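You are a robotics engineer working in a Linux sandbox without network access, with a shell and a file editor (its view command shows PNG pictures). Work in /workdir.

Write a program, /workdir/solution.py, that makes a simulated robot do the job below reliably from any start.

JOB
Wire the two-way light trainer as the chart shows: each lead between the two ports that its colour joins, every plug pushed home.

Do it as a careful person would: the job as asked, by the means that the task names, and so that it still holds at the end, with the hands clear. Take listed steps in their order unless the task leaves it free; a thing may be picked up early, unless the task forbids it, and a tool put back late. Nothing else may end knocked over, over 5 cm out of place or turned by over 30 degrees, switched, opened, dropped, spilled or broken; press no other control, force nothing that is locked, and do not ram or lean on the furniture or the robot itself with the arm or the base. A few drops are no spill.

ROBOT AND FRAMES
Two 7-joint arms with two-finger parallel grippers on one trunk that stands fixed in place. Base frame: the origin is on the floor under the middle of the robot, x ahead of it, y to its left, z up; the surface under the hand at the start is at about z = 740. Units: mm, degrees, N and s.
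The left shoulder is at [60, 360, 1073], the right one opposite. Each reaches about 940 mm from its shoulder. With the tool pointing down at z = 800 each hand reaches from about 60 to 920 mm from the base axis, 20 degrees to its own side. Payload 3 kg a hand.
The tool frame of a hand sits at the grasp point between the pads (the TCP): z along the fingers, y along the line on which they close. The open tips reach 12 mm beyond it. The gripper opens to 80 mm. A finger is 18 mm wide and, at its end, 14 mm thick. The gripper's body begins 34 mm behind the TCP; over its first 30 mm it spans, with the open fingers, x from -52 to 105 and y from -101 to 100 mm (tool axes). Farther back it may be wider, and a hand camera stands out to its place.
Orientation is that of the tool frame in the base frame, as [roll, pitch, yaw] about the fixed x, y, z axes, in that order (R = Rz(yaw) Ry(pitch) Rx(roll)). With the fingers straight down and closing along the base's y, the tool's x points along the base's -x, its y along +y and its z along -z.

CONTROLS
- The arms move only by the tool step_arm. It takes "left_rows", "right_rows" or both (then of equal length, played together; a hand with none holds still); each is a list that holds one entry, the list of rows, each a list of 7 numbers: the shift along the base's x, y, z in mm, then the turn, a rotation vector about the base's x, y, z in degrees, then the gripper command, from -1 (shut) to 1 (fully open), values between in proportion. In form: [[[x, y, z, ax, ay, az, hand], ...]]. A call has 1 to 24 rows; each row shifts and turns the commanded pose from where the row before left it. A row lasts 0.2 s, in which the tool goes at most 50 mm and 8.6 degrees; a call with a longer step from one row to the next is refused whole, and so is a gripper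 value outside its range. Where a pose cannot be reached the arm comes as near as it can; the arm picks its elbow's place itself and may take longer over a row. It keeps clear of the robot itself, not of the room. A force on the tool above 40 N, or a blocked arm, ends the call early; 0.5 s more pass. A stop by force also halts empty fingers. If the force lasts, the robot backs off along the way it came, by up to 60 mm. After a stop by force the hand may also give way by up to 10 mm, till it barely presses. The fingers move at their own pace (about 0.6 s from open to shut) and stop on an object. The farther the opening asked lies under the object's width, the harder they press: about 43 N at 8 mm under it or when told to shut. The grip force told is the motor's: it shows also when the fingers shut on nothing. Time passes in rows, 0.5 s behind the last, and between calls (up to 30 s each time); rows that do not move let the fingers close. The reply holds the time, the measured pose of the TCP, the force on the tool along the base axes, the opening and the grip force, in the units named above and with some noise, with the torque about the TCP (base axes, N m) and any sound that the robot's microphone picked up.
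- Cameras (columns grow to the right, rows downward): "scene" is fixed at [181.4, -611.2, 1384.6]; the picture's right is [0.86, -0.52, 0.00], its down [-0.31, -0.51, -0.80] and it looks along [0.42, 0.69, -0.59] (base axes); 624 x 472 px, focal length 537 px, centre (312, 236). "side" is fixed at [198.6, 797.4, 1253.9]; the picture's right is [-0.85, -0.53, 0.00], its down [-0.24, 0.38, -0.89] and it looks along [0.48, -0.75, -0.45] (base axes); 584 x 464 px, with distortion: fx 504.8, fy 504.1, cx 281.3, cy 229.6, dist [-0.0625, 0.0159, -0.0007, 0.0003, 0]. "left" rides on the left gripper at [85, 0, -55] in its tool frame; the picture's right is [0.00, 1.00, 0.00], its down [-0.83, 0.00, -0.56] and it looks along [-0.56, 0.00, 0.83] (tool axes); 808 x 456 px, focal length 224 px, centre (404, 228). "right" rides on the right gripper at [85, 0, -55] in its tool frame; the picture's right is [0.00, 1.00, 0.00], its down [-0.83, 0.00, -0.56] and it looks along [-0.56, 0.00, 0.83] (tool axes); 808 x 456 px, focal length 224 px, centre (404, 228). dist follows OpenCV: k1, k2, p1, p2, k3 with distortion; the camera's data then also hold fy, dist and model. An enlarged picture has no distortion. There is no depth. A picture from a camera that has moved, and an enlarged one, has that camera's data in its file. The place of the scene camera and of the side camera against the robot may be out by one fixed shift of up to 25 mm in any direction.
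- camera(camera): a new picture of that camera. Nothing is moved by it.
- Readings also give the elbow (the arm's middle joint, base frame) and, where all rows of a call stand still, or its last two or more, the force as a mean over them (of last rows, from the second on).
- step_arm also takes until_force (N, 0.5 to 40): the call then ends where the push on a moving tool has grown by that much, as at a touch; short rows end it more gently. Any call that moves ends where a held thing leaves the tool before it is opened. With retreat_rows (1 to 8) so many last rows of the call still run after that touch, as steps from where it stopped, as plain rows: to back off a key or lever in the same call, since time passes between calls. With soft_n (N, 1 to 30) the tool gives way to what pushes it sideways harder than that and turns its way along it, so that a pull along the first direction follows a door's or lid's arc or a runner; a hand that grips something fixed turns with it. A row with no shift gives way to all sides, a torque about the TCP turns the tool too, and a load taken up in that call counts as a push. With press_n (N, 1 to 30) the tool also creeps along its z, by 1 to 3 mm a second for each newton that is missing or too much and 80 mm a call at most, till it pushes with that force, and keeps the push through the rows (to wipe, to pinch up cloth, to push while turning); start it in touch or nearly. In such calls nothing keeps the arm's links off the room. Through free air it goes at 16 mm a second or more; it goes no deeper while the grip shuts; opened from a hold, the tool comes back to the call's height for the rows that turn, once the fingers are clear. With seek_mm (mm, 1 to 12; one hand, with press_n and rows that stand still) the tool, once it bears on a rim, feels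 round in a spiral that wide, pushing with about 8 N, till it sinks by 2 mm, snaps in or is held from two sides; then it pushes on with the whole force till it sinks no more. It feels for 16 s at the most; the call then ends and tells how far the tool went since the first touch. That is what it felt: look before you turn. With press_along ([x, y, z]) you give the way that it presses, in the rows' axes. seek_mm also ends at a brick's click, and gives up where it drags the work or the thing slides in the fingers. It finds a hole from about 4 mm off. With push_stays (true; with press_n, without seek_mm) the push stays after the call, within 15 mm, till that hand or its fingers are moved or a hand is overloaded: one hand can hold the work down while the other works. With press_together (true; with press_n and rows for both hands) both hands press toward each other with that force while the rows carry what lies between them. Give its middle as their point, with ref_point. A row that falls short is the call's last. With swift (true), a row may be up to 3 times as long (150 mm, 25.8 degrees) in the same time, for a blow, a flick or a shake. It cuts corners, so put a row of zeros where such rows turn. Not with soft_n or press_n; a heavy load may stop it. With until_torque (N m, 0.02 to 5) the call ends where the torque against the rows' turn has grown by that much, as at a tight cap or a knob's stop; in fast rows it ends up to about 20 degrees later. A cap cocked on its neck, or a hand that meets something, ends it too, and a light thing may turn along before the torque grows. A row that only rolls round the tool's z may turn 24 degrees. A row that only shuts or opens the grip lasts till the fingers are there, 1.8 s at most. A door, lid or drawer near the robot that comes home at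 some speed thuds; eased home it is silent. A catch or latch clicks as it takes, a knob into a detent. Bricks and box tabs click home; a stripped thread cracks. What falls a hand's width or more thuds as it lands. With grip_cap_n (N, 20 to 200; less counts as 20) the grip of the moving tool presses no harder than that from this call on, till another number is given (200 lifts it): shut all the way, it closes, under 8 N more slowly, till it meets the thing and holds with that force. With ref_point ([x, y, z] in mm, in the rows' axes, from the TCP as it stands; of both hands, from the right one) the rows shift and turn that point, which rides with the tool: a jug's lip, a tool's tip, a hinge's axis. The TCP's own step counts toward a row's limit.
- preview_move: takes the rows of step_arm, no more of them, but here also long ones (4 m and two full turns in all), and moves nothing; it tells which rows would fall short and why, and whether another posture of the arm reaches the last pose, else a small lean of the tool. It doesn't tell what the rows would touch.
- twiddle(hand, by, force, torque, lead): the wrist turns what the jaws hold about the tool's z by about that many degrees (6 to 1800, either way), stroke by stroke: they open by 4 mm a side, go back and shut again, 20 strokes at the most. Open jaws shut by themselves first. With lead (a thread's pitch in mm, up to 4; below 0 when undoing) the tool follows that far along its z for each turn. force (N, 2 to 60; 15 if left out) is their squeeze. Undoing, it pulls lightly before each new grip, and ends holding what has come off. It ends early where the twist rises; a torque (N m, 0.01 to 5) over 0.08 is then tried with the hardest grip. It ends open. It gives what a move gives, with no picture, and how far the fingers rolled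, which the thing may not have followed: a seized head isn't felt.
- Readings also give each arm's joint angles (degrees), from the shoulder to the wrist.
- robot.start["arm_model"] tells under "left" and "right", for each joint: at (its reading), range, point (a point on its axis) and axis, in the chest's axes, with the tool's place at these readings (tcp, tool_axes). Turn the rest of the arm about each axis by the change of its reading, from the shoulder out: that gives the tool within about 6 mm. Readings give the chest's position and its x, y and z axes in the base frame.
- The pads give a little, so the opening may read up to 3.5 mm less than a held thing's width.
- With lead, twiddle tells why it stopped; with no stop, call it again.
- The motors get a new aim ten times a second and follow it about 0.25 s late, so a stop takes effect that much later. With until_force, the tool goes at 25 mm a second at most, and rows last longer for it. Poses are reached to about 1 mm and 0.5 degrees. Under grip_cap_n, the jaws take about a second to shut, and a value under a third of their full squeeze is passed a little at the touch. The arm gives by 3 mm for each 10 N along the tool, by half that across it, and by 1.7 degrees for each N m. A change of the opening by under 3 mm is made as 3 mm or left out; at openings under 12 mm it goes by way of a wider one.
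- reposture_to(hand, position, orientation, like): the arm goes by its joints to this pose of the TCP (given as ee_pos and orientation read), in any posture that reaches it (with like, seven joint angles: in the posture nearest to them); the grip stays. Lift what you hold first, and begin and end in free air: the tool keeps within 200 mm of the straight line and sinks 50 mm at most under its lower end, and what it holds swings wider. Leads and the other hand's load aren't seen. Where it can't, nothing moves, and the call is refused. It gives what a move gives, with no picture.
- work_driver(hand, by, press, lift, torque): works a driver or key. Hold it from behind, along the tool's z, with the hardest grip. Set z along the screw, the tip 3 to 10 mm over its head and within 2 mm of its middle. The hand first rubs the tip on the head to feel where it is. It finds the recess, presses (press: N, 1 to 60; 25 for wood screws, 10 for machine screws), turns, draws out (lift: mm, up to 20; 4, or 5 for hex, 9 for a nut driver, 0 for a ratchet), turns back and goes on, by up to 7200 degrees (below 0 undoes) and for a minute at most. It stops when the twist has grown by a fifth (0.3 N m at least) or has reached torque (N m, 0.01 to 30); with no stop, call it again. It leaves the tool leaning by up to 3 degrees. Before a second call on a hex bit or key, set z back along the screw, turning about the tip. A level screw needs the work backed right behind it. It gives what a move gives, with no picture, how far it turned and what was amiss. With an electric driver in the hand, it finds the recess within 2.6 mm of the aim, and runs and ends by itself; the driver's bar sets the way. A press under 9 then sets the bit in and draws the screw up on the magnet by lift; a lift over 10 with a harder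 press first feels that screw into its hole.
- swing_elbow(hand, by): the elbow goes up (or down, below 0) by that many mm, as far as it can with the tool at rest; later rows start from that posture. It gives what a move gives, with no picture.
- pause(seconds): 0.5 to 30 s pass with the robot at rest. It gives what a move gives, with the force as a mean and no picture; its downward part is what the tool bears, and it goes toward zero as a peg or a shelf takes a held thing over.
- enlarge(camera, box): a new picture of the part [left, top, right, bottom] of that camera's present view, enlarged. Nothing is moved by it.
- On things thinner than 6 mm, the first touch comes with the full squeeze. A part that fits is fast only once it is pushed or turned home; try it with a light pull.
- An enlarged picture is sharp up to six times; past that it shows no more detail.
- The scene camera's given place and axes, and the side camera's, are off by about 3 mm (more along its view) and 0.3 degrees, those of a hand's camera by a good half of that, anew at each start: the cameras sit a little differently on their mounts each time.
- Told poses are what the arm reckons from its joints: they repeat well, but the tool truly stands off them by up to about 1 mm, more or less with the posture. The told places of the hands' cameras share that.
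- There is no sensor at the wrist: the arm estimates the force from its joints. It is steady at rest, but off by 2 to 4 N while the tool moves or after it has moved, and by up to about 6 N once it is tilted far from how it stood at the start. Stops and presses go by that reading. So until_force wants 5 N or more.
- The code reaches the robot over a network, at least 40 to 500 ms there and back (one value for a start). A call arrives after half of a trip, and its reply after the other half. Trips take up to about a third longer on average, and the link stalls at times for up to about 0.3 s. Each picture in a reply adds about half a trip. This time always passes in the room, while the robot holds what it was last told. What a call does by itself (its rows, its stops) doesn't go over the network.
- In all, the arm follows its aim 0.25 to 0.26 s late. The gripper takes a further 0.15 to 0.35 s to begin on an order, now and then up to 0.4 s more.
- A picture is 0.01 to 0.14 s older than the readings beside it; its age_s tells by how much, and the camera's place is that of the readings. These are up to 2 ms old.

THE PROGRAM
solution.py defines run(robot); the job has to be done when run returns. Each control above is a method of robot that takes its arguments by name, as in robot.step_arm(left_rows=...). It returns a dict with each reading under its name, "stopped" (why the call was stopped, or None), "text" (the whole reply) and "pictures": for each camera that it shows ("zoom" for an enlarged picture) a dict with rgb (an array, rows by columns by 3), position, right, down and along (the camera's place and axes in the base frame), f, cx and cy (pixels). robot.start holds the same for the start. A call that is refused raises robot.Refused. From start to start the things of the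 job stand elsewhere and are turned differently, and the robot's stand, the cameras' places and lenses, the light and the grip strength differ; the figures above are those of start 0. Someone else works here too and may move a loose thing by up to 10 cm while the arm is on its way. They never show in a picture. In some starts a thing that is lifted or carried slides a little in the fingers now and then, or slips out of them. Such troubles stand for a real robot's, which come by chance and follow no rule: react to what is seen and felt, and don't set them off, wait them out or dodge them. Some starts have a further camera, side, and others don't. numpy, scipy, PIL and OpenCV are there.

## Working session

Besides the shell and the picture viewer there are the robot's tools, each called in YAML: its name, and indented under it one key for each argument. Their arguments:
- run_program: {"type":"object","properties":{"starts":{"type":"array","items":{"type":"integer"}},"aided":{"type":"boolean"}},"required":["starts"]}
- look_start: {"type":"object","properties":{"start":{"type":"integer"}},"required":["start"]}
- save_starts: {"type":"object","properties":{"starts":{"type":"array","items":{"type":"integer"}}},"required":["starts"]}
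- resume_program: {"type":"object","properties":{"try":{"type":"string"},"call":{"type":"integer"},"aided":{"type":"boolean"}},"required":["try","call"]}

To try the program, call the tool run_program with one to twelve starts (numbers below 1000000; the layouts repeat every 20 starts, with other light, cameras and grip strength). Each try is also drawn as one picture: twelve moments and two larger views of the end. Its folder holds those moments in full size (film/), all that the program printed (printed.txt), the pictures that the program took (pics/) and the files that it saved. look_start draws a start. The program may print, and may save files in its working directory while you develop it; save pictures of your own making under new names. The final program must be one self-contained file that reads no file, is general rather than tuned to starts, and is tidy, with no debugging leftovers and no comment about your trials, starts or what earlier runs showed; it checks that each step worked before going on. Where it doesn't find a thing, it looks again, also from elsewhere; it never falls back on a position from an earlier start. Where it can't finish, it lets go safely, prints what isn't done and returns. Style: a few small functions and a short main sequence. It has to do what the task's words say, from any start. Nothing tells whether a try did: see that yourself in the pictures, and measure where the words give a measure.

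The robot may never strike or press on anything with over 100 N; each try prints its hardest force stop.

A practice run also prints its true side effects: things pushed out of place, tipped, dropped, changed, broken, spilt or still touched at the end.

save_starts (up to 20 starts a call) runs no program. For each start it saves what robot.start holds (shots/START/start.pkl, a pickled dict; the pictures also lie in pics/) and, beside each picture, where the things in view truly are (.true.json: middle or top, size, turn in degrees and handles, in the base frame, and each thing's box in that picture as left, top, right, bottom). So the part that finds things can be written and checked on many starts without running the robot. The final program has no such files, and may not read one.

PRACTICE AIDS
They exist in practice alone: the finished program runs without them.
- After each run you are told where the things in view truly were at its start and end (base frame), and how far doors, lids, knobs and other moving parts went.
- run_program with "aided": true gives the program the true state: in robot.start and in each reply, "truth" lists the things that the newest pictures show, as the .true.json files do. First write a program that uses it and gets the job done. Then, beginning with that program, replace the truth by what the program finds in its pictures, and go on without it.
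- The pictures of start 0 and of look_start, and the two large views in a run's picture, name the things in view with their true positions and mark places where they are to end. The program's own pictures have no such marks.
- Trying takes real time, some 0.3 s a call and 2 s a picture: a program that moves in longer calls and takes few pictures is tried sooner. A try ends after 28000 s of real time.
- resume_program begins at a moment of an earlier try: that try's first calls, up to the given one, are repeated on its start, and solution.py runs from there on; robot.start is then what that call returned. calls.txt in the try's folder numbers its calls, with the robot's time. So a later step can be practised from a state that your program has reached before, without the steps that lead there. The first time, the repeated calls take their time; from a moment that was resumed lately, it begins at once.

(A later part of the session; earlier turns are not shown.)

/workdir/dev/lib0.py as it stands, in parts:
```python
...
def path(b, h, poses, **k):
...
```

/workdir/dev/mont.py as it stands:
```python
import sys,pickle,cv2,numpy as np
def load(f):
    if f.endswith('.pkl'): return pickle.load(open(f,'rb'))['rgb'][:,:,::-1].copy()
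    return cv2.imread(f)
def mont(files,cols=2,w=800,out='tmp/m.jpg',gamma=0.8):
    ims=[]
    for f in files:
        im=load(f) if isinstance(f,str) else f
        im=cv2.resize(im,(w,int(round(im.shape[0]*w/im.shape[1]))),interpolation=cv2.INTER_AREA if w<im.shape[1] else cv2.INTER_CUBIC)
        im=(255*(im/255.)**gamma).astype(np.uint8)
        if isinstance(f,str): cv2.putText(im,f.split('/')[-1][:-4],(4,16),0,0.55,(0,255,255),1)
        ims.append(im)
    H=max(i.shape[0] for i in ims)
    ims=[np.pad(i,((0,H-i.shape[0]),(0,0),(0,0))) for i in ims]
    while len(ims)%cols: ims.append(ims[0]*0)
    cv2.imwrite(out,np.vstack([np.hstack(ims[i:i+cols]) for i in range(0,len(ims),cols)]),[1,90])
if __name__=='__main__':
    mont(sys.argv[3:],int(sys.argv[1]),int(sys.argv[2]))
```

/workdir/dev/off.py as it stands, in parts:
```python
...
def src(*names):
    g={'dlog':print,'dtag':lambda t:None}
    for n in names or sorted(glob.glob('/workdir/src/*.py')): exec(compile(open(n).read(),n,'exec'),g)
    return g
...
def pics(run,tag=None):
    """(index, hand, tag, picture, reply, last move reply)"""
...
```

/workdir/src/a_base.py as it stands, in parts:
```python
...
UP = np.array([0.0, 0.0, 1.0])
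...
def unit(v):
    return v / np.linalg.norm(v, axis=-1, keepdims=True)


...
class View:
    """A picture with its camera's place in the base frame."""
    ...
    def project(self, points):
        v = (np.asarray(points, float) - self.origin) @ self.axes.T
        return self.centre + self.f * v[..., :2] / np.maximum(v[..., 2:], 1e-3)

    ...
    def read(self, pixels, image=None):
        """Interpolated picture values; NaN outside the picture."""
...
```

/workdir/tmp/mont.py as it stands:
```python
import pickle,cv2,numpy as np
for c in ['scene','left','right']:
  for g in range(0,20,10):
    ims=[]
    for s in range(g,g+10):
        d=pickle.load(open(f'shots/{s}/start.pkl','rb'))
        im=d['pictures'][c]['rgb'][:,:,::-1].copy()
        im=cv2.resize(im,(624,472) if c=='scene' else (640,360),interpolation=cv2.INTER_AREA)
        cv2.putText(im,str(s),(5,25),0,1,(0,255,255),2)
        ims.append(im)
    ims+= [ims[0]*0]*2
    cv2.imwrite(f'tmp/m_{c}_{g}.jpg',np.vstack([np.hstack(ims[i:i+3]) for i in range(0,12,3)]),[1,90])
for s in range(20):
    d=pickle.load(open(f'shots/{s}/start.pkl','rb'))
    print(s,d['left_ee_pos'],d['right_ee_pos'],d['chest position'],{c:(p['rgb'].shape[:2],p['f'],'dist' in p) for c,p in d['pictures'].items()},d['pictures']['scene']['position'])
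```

resume_program:
  try: "007_start0"
  call: 24
  aided: true

```text
start 0: the program ran to its end; ended at 39 s after 21 calls; force stops 0; side effects: none; picture: runs/008_start0/film.png
truly, at the start (base frame, mm): red lead middle [524.0, 354.0, 850.0]; red plug middle [524.0, 419.0, 773.0], turned -90.0 degrees; red plug middle [524.0, 289.0, 773.0], turned -90.0 degrees; green lead middle [609.0, 354.0, 850.0]; green plug middle [609.0, 419.0, 773.0], turned -90.0 degrees; green plug middle [609.0, 289.0, 773.0], turned -90.0 degrees; black lead middle [694.0, 354.0, 850.0]; black plug middle [694.0, 419.0, 773.0], turned -90.0 degrees; black plug middle [694.0, 289.0, 773.0], turned -90.0 degrees; brown lead middle [779.0, 354.0, 850.0]; brown plug middle [779.0, 419.0, 773.0], turned -90.0 degrees; brown plug middle [779.0, 289.0, 773.0], turned -90.0 degrees; blue lead middle [524.0, -246.0, 850.0]; blue plug middle [524.0, -181.0, 773.0], turned -90.0 degrees; blue plug middle [524.0, -311.0, 773.0], turned -90.0 degrees; orange lead middle [609.0, -246.0, 850.0]
truly, at the end (base frame, mm): red lead middle [524.0, 354.0, 850.0]; red plug middle [524.0, 419.0, 773.0], turned -90.0 degrees; red plug middle [524.0, 289.0, 773.0], turned -90.0 degrees; green lead middle [609.0, 354.0, 850.0]; green plug middle [609.0, 419.0, 773.0], turned -90.0 degrees; green plug middle [609.0, 289.0, 773.0], turned -90.0 degrees; black lead middle [694.0, 354.0, 850.0]; black plug middle [694.0, 419.0, 773.0], turned -90.0 degrees; black plug middle [694.0, 289.0, 773.0], turned -90.0 degrees; brown lead middle [779.0, 354.0, 850.0]; brown plug middle [779.0, 419.0, 773.0], turned -90.0 degrees; brown plug middle [779.0, 289.0, 773.0], turned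 -90.0 degrees; blue lead middle [512.0, -254.0, 841.0]; blue plug middle [524.0, -180.0, 773.0], turned -113.0 degrees; blue plug middle [524.0, -313.0, 781.0], turned -52.0 degrees; orange lead middle [609.0, -242.0, 850.0]
```

```bash
cd /workdir && cat runs/008_start0/log.txt; python3 dev/mont.py 4 440 $(ls runs/008_start0/pics/*zoom.png | tail -14 | sed -n '1,2p;5,10p')
```

```text
[3 31.8] [ 524.  -310.4  801.6] [ 0.3 -1.  -0.2] [([524.0, -180.0, 773.0], 1), ([524.0, -312.0, 773.0], 3)]
[6 33.0] [ 524.1 -310.4  813.9] [ 0.6  0.1 -1.1] [([524.0, -180.0, 773.0], 0), ([524.0, -312.0, 773.0], 3)]
[9 34.2] [ 524.1 -310.5  825.3] [-0.1 -0.3 -0.5] [([524.0, -180.0, 773.0], 0), ([524.0, -312.0, 773.0], 3)]
[12 35.4] [ 524.2 -310.4  837.7] [ 0.4 -0.2 -1.1] [([524.0, -180.0, 773.0], 0), ([523.0, -312.0, 782.0], 5)]
[15 36.6] [ 523.9 -310.4  850.2] [ 0.6  0.2 -0.2] [([524.0, -180.0, 773.0], 0), ([524.0, -313.0, 781.0], 6)]
[18 37.8] [ 523.9 -310.3  861.3] [ 0.9 -0.1  0.1] [([524.0, -180.0, 773.0], 0), ([524.0, -313.0, 781.0], 6)]
[21 39.0] [ 524.6 -310.8  874.2] [ 0.5  0.8 -0.6] [([524.0, -180.0, 773.0], 0), ([524.0, -313.0, 781.0], 7)]
```

View /workdir/tmp/m.jpg

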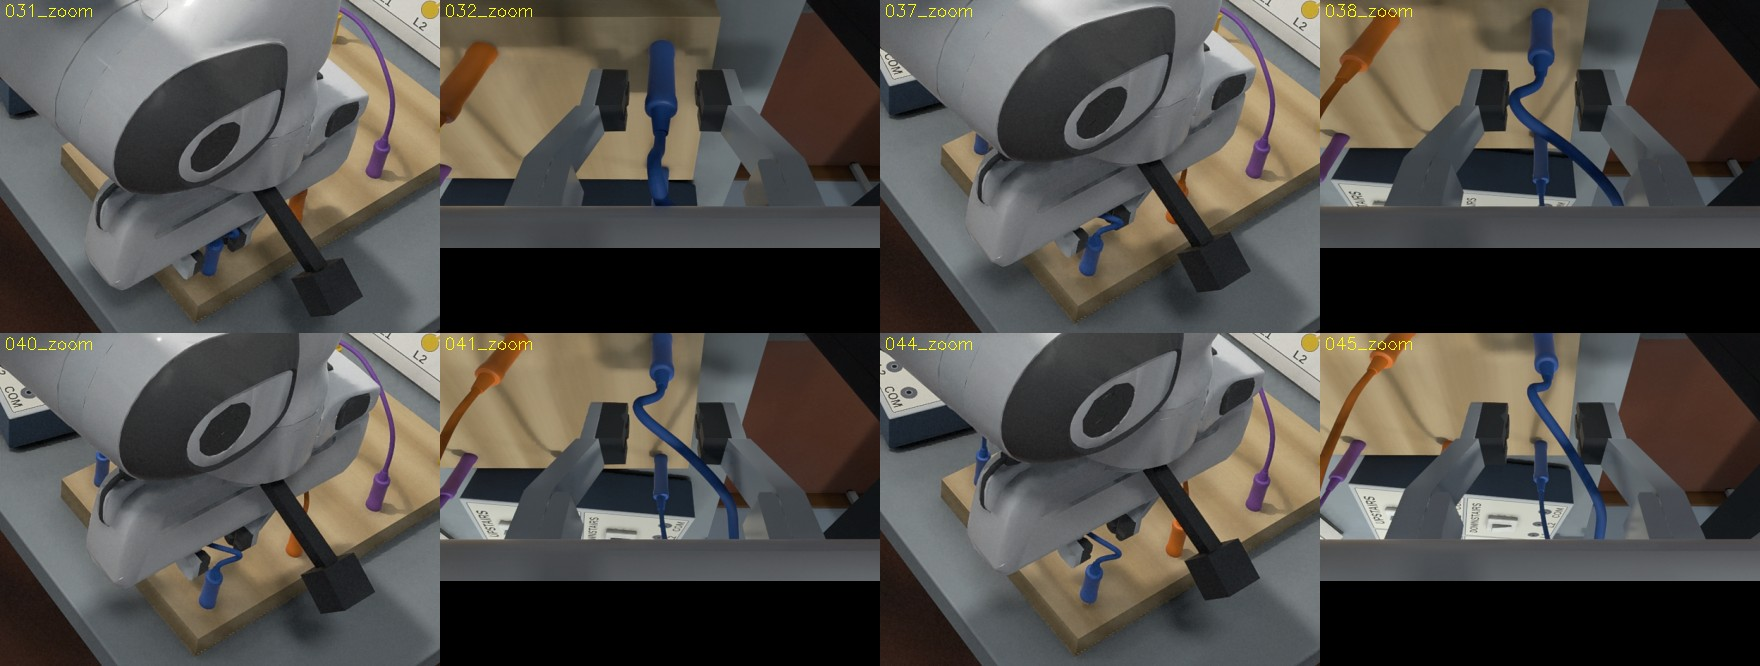

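```bash
cd /workdir
cat > src/c_plug.py <<'E'


# ---------------------------------------------------------------- a plug's pose from its outline

PIN = 18.0          # the pin's length; a plug's foot is where the pin leaves its barrel
BARREL = 32.0
GRIP_HEIGHT = 29.0  # the grasp point above the foot


def contour(start, end, count):
    """Points of a plug's outline and their neighbours, as (height above foot, radius, angle)."""
    steps = (np.arange(count)[:, None] + 0.5) / count
    points = np.stack([np.add(start, np.subtract(end, start) * (steps + k * 0.01)) for k in (0, 1)])
    return np.concatenate([points, points * [1, 1, -1]], axis=1)


FOOT_LINE = np.concatenate([contour((0, 6, 0), (0, 6, 86), 9), contour((0, 6, 86), (4, 6, 86), 3),
                            contour((6, 5.5, 86), (13, 5.5, 86), 5)], axis=1)
SIDE_LINE = contour((13, 5.5, 86), (28, 5.5, 86), 8)
TOP_LINE = contour((31, 6, 90), (31, 6, 135), 4)
TIP_LINE = np.concatenate([contour((-18, 0.6, 0), (-18, 0.6, 32), 1), contour((-18, 0.6, 32), (-16, 2, 32), 2),
                           contour((-16, 2, 32), (-16, 2, 88), 3), contour((-16, 2, 88), (-14, 2, 88), 2)], axis=1)
PIN_LINE = contour((-14, 2, 88), (-9, 2, 88), 3)


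def edge_map(view, blur):
    """Per pixel, the tensor of the colour contrast across any direction."""
    smooth = cv2.GaussianBlur(view.rgb, (0, 0), blur)
    level = cv2.GaussianBlur(view.rgb, (0, 0), 6 * blur) + 25
    down, right = (g * blur / level for g in np.gradient(smooth, axis=(0, 1)))
    return np.dstack([(right * right).mean(axis=2), (right * down).mean(axis=2), (down * down).mean(axis=2)])


def trace(view, line, foot, axis):
    """Pixels and normals of an outline for plugs with the given feet and axes."""
    foot, axis = np.broadcast_arrays(foot, axis)
    across = unit(np.cross(axis, view.origin - foot))
    frame = np.stack([axis, np.cross(across, axis), across], axis=-2)
    height, radius, angle = line.reshape(-1, 3).T
    local = np.c_[height, radius * np.cos(np.radians(angle)), radius * np.sin(np.radians(angle))]
    pixels, beside = np.split(view.project(foot[..., None, :] + local @ frame), 2, axis=-2)
    return pixels, unit(beside - pixels)[..., ::-1] * [1, -1]


def edge_score(view, edges, line, foot, axis):
    """How well the outline lies on edges of the picture: 0 to 1."""
    pixels, normals = trace(view, line, foot, axis)
    xx, xy, yy = np.moveaxis(np.nan_to_num(view.read(pixels, edges)), -1, 0)
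    nx, ny = np.moveaxis(normals, -1, 0)
    contrast = np.sqrt(np.maximum(xx * nx * nx + 2 * xy * nx * ny + yy * ny * ny, 0))
    return (contrast / (contrast + 0.08)).mean(axis=-1)


def lattice(*ranges):
    """All combinations of values from (half width, step) ranges round zero."""
    axes = [np.arange(-round(half / step), round(half / step) + 1) * step for half, step in ranges]
    return np.stack(np.meshgrid(*axes, indexing='ij'), axis=-1).reshape(-1, len(axes))


def fit_held_plug(views, foot, axis, closing, wide=True):
    """Tip, axis and quality of the plug between the fingers, starting from a guess in the last view.

    All views are of the same part of one hand's picture, so the plug stands still in them.
    `closing` is the direction along which the fingers close.
    """
    view = views[-1]
    coarse, fine = ([edge_map(v, blur) for v in views] for blur in (2.2, 1.2))
    sight = unit(foot - view.origin)
    across = unit(np.cross(closing, sight))
    front = np.cross(axis, closing)
    front *= np.sign(front @ -sight)

    def pose(q):
        # The plug swings about the nearest point of its foot's rim, which the picture pins best.
        swing = np.radians(q[..., 3:4])
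        leaned = unit(np.cos(swing) * axis + np.sin(swing) * front + np.radians(q[..., 4:5]) * closing)
        rim = foot + 6 * front + q[..., :3] @ np.array([across, sight, closing])
        return rim - 6 * (np.cos(swing) * front - np.sin(swing) * axis), leaned

    def improve(q, edges, lines, *ranges):
        trials = q + lattice(*ranges)
        score = sum(weight * edge_score(view, e, line, *pose(trials)) for e in edges for line, weight in lines)
        return trials[score.argmax()], score.max() / len(edges)

    still = (0, 1)
    barrel, ends = [(FOOT_LINE, 1)], [(TIP_LINE, 0.6), (PIN_LINE, 0.1), (TOP_LINE, 0.3)]
    q, _ = improve(np.zeros(5), [np.minimum.reduce(coarse) if False else coarse[-1]], barrel, (13 if wide else 4, 0.4), (15 if wide else 6, 3), (2, 0.4), still, still)
    q, _ = improve(q, coarse, barrel, (0.4, 0.2), (4, 1), (0.4, 0.2), still, (2, 2))
    q, _ = improve(q, coarse, ends, still, still, still, (24 if wide else 8, 0.5), (2, 1))
    for scale in (1, 0.4):
        q, quality = improve(q, fine, barrel, (0.2 * scale, 0.1 * scale), (2 * scale, 0.5 * scale), (0.2 * scale, 0.1 * scale), still, still)
        q, sureness = improve(q, fine, ends, still, still, still, (2 * scale, 0.25 * scale), (scale, 0.25 * scale))
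    foot, axis = pose(q)
    return foot - PIN * axis, axis, quality, sureness, q
E
cat > dev/viz.py <<'E'
import cv2,numpy as np
def overlay(g,v,tip,axis,lines=('FOOT_LINE','TIP_LINE','PIN_LINE','TOP_LINE'),half=90,k=1.5,text=''):
    im=cv2.resize(v.rgb[:,:,::-1],None,fx=k,fy=k,interpolation=cv2.INTER_CUBIC).clip(0,255); im=(255*(im/255.)**0.7).astype(np.uint8)
    for n in lines:
        px,_=g['trace'](v,g[n],tip+18*axis,axis)
        for u in px*k: cv2.circle(im,(int(u[0]*4-2),int(u[1]*4-2)),5,(0,255,255) if True else 0,-1,cv2.LINE_AA,2)
    c=int(np.clip(v.project(tip+30*axis)[0],half,v.rgb.shape[1]-half)*k); im=im[:,c-int(half*k):c+int(half*k)].copy()
    for i,t in enumerate(text.split('|')): cv2.putText(im,t,(2,14+15*i),0,0.45,(255,0,255),1)
    return im
def grid(ims,cols,out='/workdir/tmp/a.jpg'):
    H=max(i.shape[0] for i in ims); W=max(i.shape[1] for i in ims)
    ims=[np.pad(i,((0,H-i.shape[0]),(0,W-i.shape[1]),(0,0))) for i in ims]
    while len(ims)%cols: ims.append(ims[0]*0)
    cv2.imwrite(out,np.vstack([np.hstack(ims[i:i+cols]) for i in range(0,len(ims),cols)]),[1,88])
E
cat > tmp/t.py <<'E'
import sys,time; sys.path.insert(0,'dev')
from off import *; from viz import *
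g=src(); globals().update(g)
m=np.array([-2.18,-0.44,-0.16,-0.07,-0.16,0.08])
L=lambda f:pickle.load(open(f,'rb'))
C=[(L(f'runs/{f}.pkl'),L(f'runs/{f}.pkl')['state']) for f in('004_start0/h4','005_start0/h1','005_start0/h2')]
C+=[(p,l) for i,h,t,p,r,l in pics('007_start0','own') if i in(12,18)]
ims=[]
for p,st in C:
    v=View(p,m); pos=np.array(st['right_ee_pos']); R=Rot.from_euler('xyz',st['right_orientation'],degrees=True)
    t0=time.time()
    tip,ax,a,b,q=fit_held_plug([v],pos-28*UP,UP,R.apply([0,1,0]))
    print(round(time.time()-t0,2),'tip',tip,'centre',tip+29*ax,'in tool',R.inv().apply(tip-pos),np.degrees(R.inv().apply(ax))[:2],round(a,2),round(b,2),[(x['centre'],x['tilt']) for x in st['truth'] if x['name']=='blue plug' and np.hypot(*(x['centre'][:2]-pos[:2]))<20])
    ims.append(overlay(g,v,tip,ax,k=1.4))
grid(ims,5)
E
python3 tmp/t.py
```

```text
0.31 tip [528.18  -8.26 785.13] centre [537.33  -7.82 812.64] in tool [ 6.55 -1.6  48.04] [-18.46   0.71] 0.49 0.55 [([533.0, -7.0, 815.0], 5)]
0.24 tip [551.1   89.52 786.8 ] centre [552.9   89.47 815.74] in tool [ 2.93 -1.31 44.49] [-3.85 -0.2 ] 0.6 0.41 [([554.0, 91.0, 814.0], 4)]
0.21 tip [555.98  86.05 776.32] centre [554.21  85.72 805.27] in tool [ 1.37 -1.4  43.06] [ 2.9  -0.45] 0.55 0.49 [([556.0, 87.0, 804.0], 8)]
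0.18 tip [480.13 -61.76 834.62] centre [478.28 -61.8  863.56] in tool [-0.4  -1.46 45.27] [3.75 0.45] 0.73 0.33 [([479.0, -61.0, 862.0], 4)]
0.17 tip [480.43 -61.93 836.12] centre [480.56 -64.53 865.  ] in tool [ 1.56 -0.41 43.37] [ 4.84 -0.15] 0.63 0.44 [([480.0, -61.0, 862.0], 4)]
```

View /workdir/tmp/a.jpg

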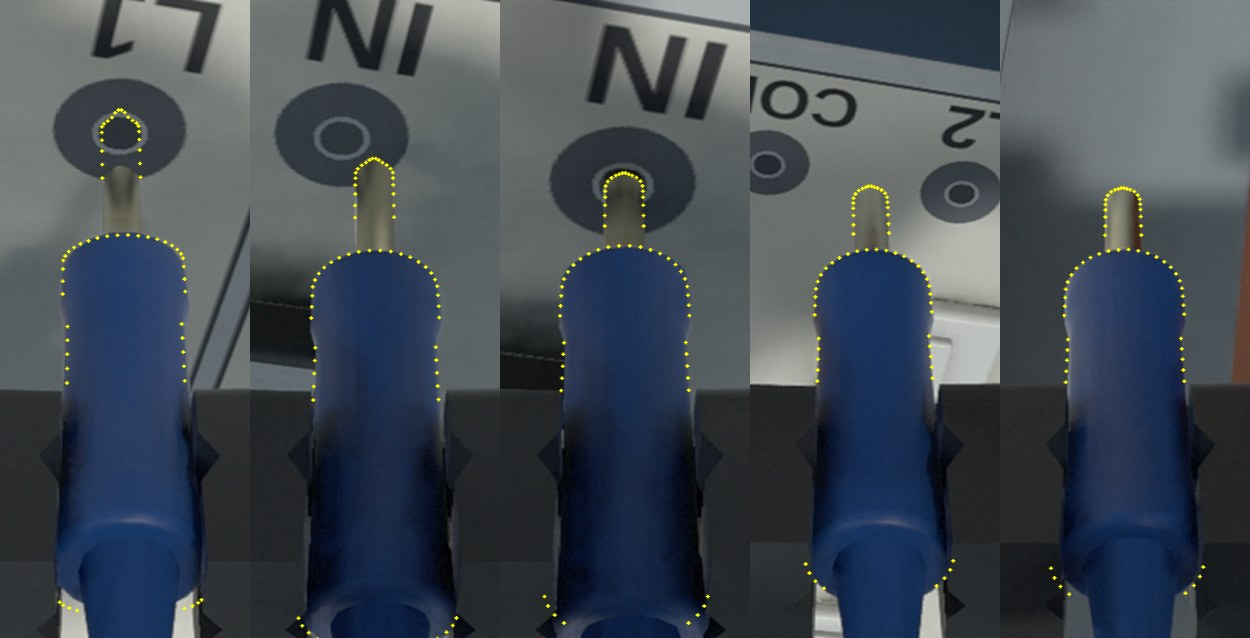

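```bash
cd /workdir && cat src/a_base.py src/b_find.py
```

```text
"""Wires the two-way light trainer as its chart shows.

A lead is walked from its rack to its ports one plug at a time, so that its other plug always
stands in a hole.  Everything is measured with the hand cameras.
"""
import heapq
import itertools

import cv2
import numpy as np
from scipy import ndimage
from scipy.optimize import least_squares, linear_sum_assignment
from scipy.spatial import cKDTree
from scipy.spatial.transform import Rotation as Rot

UP = np.array([0.0, 0.0, 1.0])
TABLE_Z = 740.0

# The trainer: its ports in its own frame (x away from the robot, y to the left).
PORT_NAMES = ['SUPPLY L', 'SUPPLY N', 'SUPPLY E', 'LAMP N', 'LAMP E', 'LAMP L', 'UPSTAIRS L1',
              'UPSTAIRS L2', 'UPSTAIRS COM', 'FUSE IN', 'FUSE OUT', 'METER IN', 'METER OUT',
              'DOWNSTAIRS L1', 'DOWNSTAIRS L2', 'DOWNSTAIRS COM']
PORTS = np.array([(55, y) for y in (148, 112, 76, 36, 0, -36, -76, -112, -148)]
                 + [(-55, y) for y in (132, 92, 20, -20, -76, -112, -148)], float)
PORT_RADIUS = 7.5
PANEL_HEIGHT = 40.0

# A rack: its top and its holes in its own frame.
RACK_SIZE = np.array([305.0, 170.0])
RACK_HOLES = np.array([(x, y) for x in (-127.5, -42.5, 42.5, 127.5) for y in (-65, 65)])
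RACK_HEIGHT = 22.0


def unit(v):
    return v / np.linalg.norm(v, axis=-1, keepdims=True)


def turn2(angle):
    return np.array([[np.cos(angle), -np.sin(angle)], [np.sin(angle), np.cos(angle)]])


def wrap(degrees):
    return (degrees + 180) % 360 - 180


def at_height(xy, z):
    xy = np.asarray(xy, float)[..., :2]
    return np.concatenate([xy, np.full(xy.shape[:-1] + (1,), float(z))], axis=-1)


def attitude(yaw, lean=0.0):
    """Fingers down with the camera looking towards `yaw`; `lean` raises the camera's side."""
    return Rot.from_euler('ZY', [yaw, 180 + lean], degrees=True)


class View:
    """A picture with its camera's place in the base frame."""

    def __init__(self, picture, mount=np.zeros(6), pixels=True):
        self.picture = picture
        self.rgb = np.asarray(picture['rgb'], np.float32) if pixels else None
        told = np.array([picture['right'], picture['down'], picture['along']], float)
        self.axes = Rot.from_rotvec(mount[3:], degrees=True).as_matrix() @ told
        self.origin = np.asarray(picture['position'], float) + mount[:3] @ told
        self.f = picture['f']
        self.centre = np.array([picture['cx'], picture['cy']], float)

    def project(self, points):
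        v = (np.asarray(points, float) - self.origin) @ self.axes.T
        return self.centre + self.f * v[..., :2] / np.maximum(v[..., 2:], 1e-3)

    def rays(self, pixels):
        v = (np.asarray(pixels, float) - self.centre) / self.f
        return unit(v @ self.axes[:2] + self.axes[2])

    def on_level(self, pixels, z):
        rays = self.rays(pixels)
        return self.origin + rays * (z - self.origin[2]) / rays[..., 2:]

    def read(self, pixels, image=None):
        """Interpolated picture values; NaN outside the picture."""
        image = self.rgb if image is None else image
        flat = np.clip(np.reshape(pixels, (-1, 2)) - 0.5, -9, 9999).astype(np.float32)
        count = len(flat)
        grid = np.pad(flat, ((0, -count % 256), (0, 0))).reshape(-1, 256, 2)
        values = cv2.remap(image, grid, None, cv2.INTER_LINEAR, borderValue=(np.nan,) * 4)
        return values.reshape(grid.shape[0] * 256, -1)[:count].reshape(
            np.shape(pixels)[:-1] + image.shape[2:])

    def sample(self, points, image=None):
        return self.read(self.project(points), image)

    def from_above(self, low, high, z, step=1.0):
        """The level z as a map: index [i, j] lies at low + step * (i, j)."""
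        grid = np.mgrid[low[0]:high[0]:step, low[1]:high[1]:step].transpose(1, 2, 0)
        return self.sample(at_height(grid, z))


class Hand:
    """One arm with its gripper and camera."""

    def __init__(self, robot, name):
        self.robot, self.name = robot, name
        self.side = 1 if name == 'left' else -1
        self.mount = np.zeros(6)
        self.opening = 80.0
        self.take(robot.start)

    def take(self, reply):
        self.reply = reply
        self.pos = np.array(reply[self.name + '_ee_pos'], float)
        self.rot = Rot.from_euler('xyz', reply[self.name + '_orientation'], degrees=True)
        self.force = np.array(reply[self.name + '_contact_force'], float)
        self.width = reply[self.name + '_grip_width']

    def play(self, steps, **options):
        """Plays rows of shift and turn; False if the arm was stopped on the way."""
        rows = [[float(v) for v in step] + [self.opening / 40 - 1] for step in steps]
        for first in range(0, len(rows), 24):
            self.take(self.robot.step_arm(**{self.name + '_rows': [rows[first:first + 24]]}, **options))
            if self.reply['stopped']:
                return False
        return True

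    def follow(self, poses, stride=40.0, **options):
        steps, pos, rot = [], self.pos, self.rot
        for next_pos, next_rot in poses:
            step = np.r_[next_pos - pos, (next_rot * rot.inv()).as_rotvec(degrees=True)]
            count = int(max(np.linalg.norm(step[:3]) / stride, np.linalg.norm(step[3:]) / 8.4)) + 1
            steps += [step / count] * count
            pos, rot = np.asarray(next_pos, float), next_rot
        return self.play(steps, **options)

    def go(self, pos, rot=None, **options):
        return self.follow([(pos, self.rot if rot is None else rot)], **options)

    def look(self, box=None):
        if box is None:
            picture = self.robot.camera(camera=self.name)['pictures'][self.name]
        else:
            picture = self.robot.enlarge(camera=self.name, box=[int(v) for v in box])['pictures']['zoom']
        return View(picture, self.mount)


# ---------------------------------------------------------------- the trainer

def find_discs(view, low, high, z):
    """Middles of the dark discs of a port's size on the level z."""
    grey = view.from_above(low, high, z).mean(axis=2)
    seen = ndimage.minimum_filter(np.isfinite(grey), 23)
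    grey = np.nan_to_num(grey)
    radius = np.hypot(*np.mgrid[-12:13, -12:13])
    mask = ((radius > 3.5) & (radius < 11.5)).astype(np.float32)
    pattern = np.clip((radius - PORT_RADIUS) / 2, -0.5, 0.5)
    pattern = ((pattern - np.average(pattern, weights=mask)) * mask).astype(np.float32)
    mean = cv2.filter2D(grey, -1, mask / mask.sum())
    spread = np.maximum(cv2.filter2D(grey ** 2, -1, mask / mask.sum()) - mean ** 2, 0)
    spread += 4 + (0.05 * mean) ** 2
    score = seen * cv2.filter2D(grey, -1, pattern) / np.sqrt(spread * mask.sum() * (pattern ** 2).sum())
    return np.argwhere((score == ndimage.maximum_filter(score, 11)) & (score > 0.6)) + np.asarray(low)


def match_ports(discs, max_turn=1.0):
    """The best fit of the port pattern to the discs: score, middle, turn."""
    if len(discs) < 3:
        return 0, None, None
    model, found = PORTS @ [1, 1j], discs @ [1, 1j]
    a, b = np.nonzero(np.triu(np.abs(model[:, None] - model) > 70))
    i, j = np.nonzero(~np.eye(len(found), dtype=bool))
    ratio = (found[j] - found[i])[:, None] / (model[b] - model[a])
    pair, ports = np.nonzero((np.abs(np.abs(ratio) - 1) < 0.03) & (np.abs(np.angle(ratio)) < max_turn))
    if not len(pair):
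        return 0, None, None
    ratio = ratio[pair, ports]
    middle = found[i[pair]] - ratio * model[a[ports]]
    placed = middle[:, None] + ratio[:, None] * model
    miss = cKDTree(discs).query(np.stack([placed.real, placed.imag], axis=-1), distance_upper_bound=4)[0]
    score = (1 - np.minimum(miss / 4, 1) ** 2).sum(axis=1)
    best = score.argmax()
    return score[best], np.array([middle[best].real, middle[best].imag]), np.angle(ratio[best])


def measure_port(view, place):
    """The pixel of the middle of the port that lies within 3 mm of `place`; None if it is hidden."""
    angles = np.linspace(0, 2 * np.pi, 36, endpoint=False)
    spokes = np.c_[np.cos(angles), np.sin(angles), 0 * angles]
    radii = np.arange(3.5, 11.6, 0.2)
    place = np.array(place, float)
    for _ in range(2):
        grey = view.sample(place + spokes[:, None] * radii[:, None]).mean(axis=2)
        rise = ndimage.gaussian_filter1d(np.log(np.nan_to_num(grey, nan=0) + 10), 2, axis=1, order=1)
        peak = rise[:, 1:-1].argmax(axis=1) + 1
        before, top, after = (rise[np.arange(len(peak)), peak + k] for k in (-1, 0, 1))
        edge = radii[peak] + 0.1 * np.clip((before - after) / (before - 2 * top + after - 1e-9), -1, 1)
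        clear = (top > 0.025) & np.isfinite(grey).all(axis=1)
        if clear.sum() < 20:
            return None
        fit = least_squares(lambda q: (spokes[:, :2] @ q[:2] + q[2] - edge)[clear], [0, 0, PORT_RADIUS],
                            loss='cauchy', f_scale=0.2)
        place[:2] += fit.x[:2]
    if (np.abs(fit.fun) < 0.35).sum() < 22 or abs(fit.x[2] - PORT_RADIUS) > 0.6:
        return None
    return view.project(place)


def port_places(pose):
    """The ports in the base frame for the trainer's pose: x, y, z of its face and its turn."""
    return at_height(PORTS @ turn2(pose[3]).T + pose[:2], pose[2])


def sight_ports(view, pose):
    """Which ports the view shows, and at which pixels."""
    pixels = {i: measure_port(view, place) for i, place in enumerate(port_places(pose))}
    seen = [i for i, pixel in pixels.items() if pixel is not None]
    return seen, np.array([pixels[i] for i in seen]).reshape(-1, 2)


def search_trainer(view, z):
    """The trainer's rough pose, from anywhere in the view; None if it is not there."""
    low, high = view.origin[:2] - 450, view.origin[:2] + 450
    score, middle, turn = match_ports(find_discs(view, low, high, z))
    return np.r_[middle, z, turn] if score > 7.5 else None


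def calibrate(sightings, pose):
    """One camera's mounting error and the trainer's pose, from views taken from several sides."""
    def misses(q):
        out = [q[:3] / 6, q[3:6] / 0.6, [(q[8] - pose[2]) / 15]]
        for view, seen, pixels in sightings:
            places = port_places(q[6:])[seen]
            out.append((View(view.picture, q[:6], False).on_level(pixels, q[8]) - places)[:, :2].ravel())
        return np.concatenate(out)

    fit = least_squares(misses, np.r_[np.zeros(6), pose], loss='soft_l1')
    return fit.x[:6], fit.x[6:], np.std(fit.fun[7:])
```

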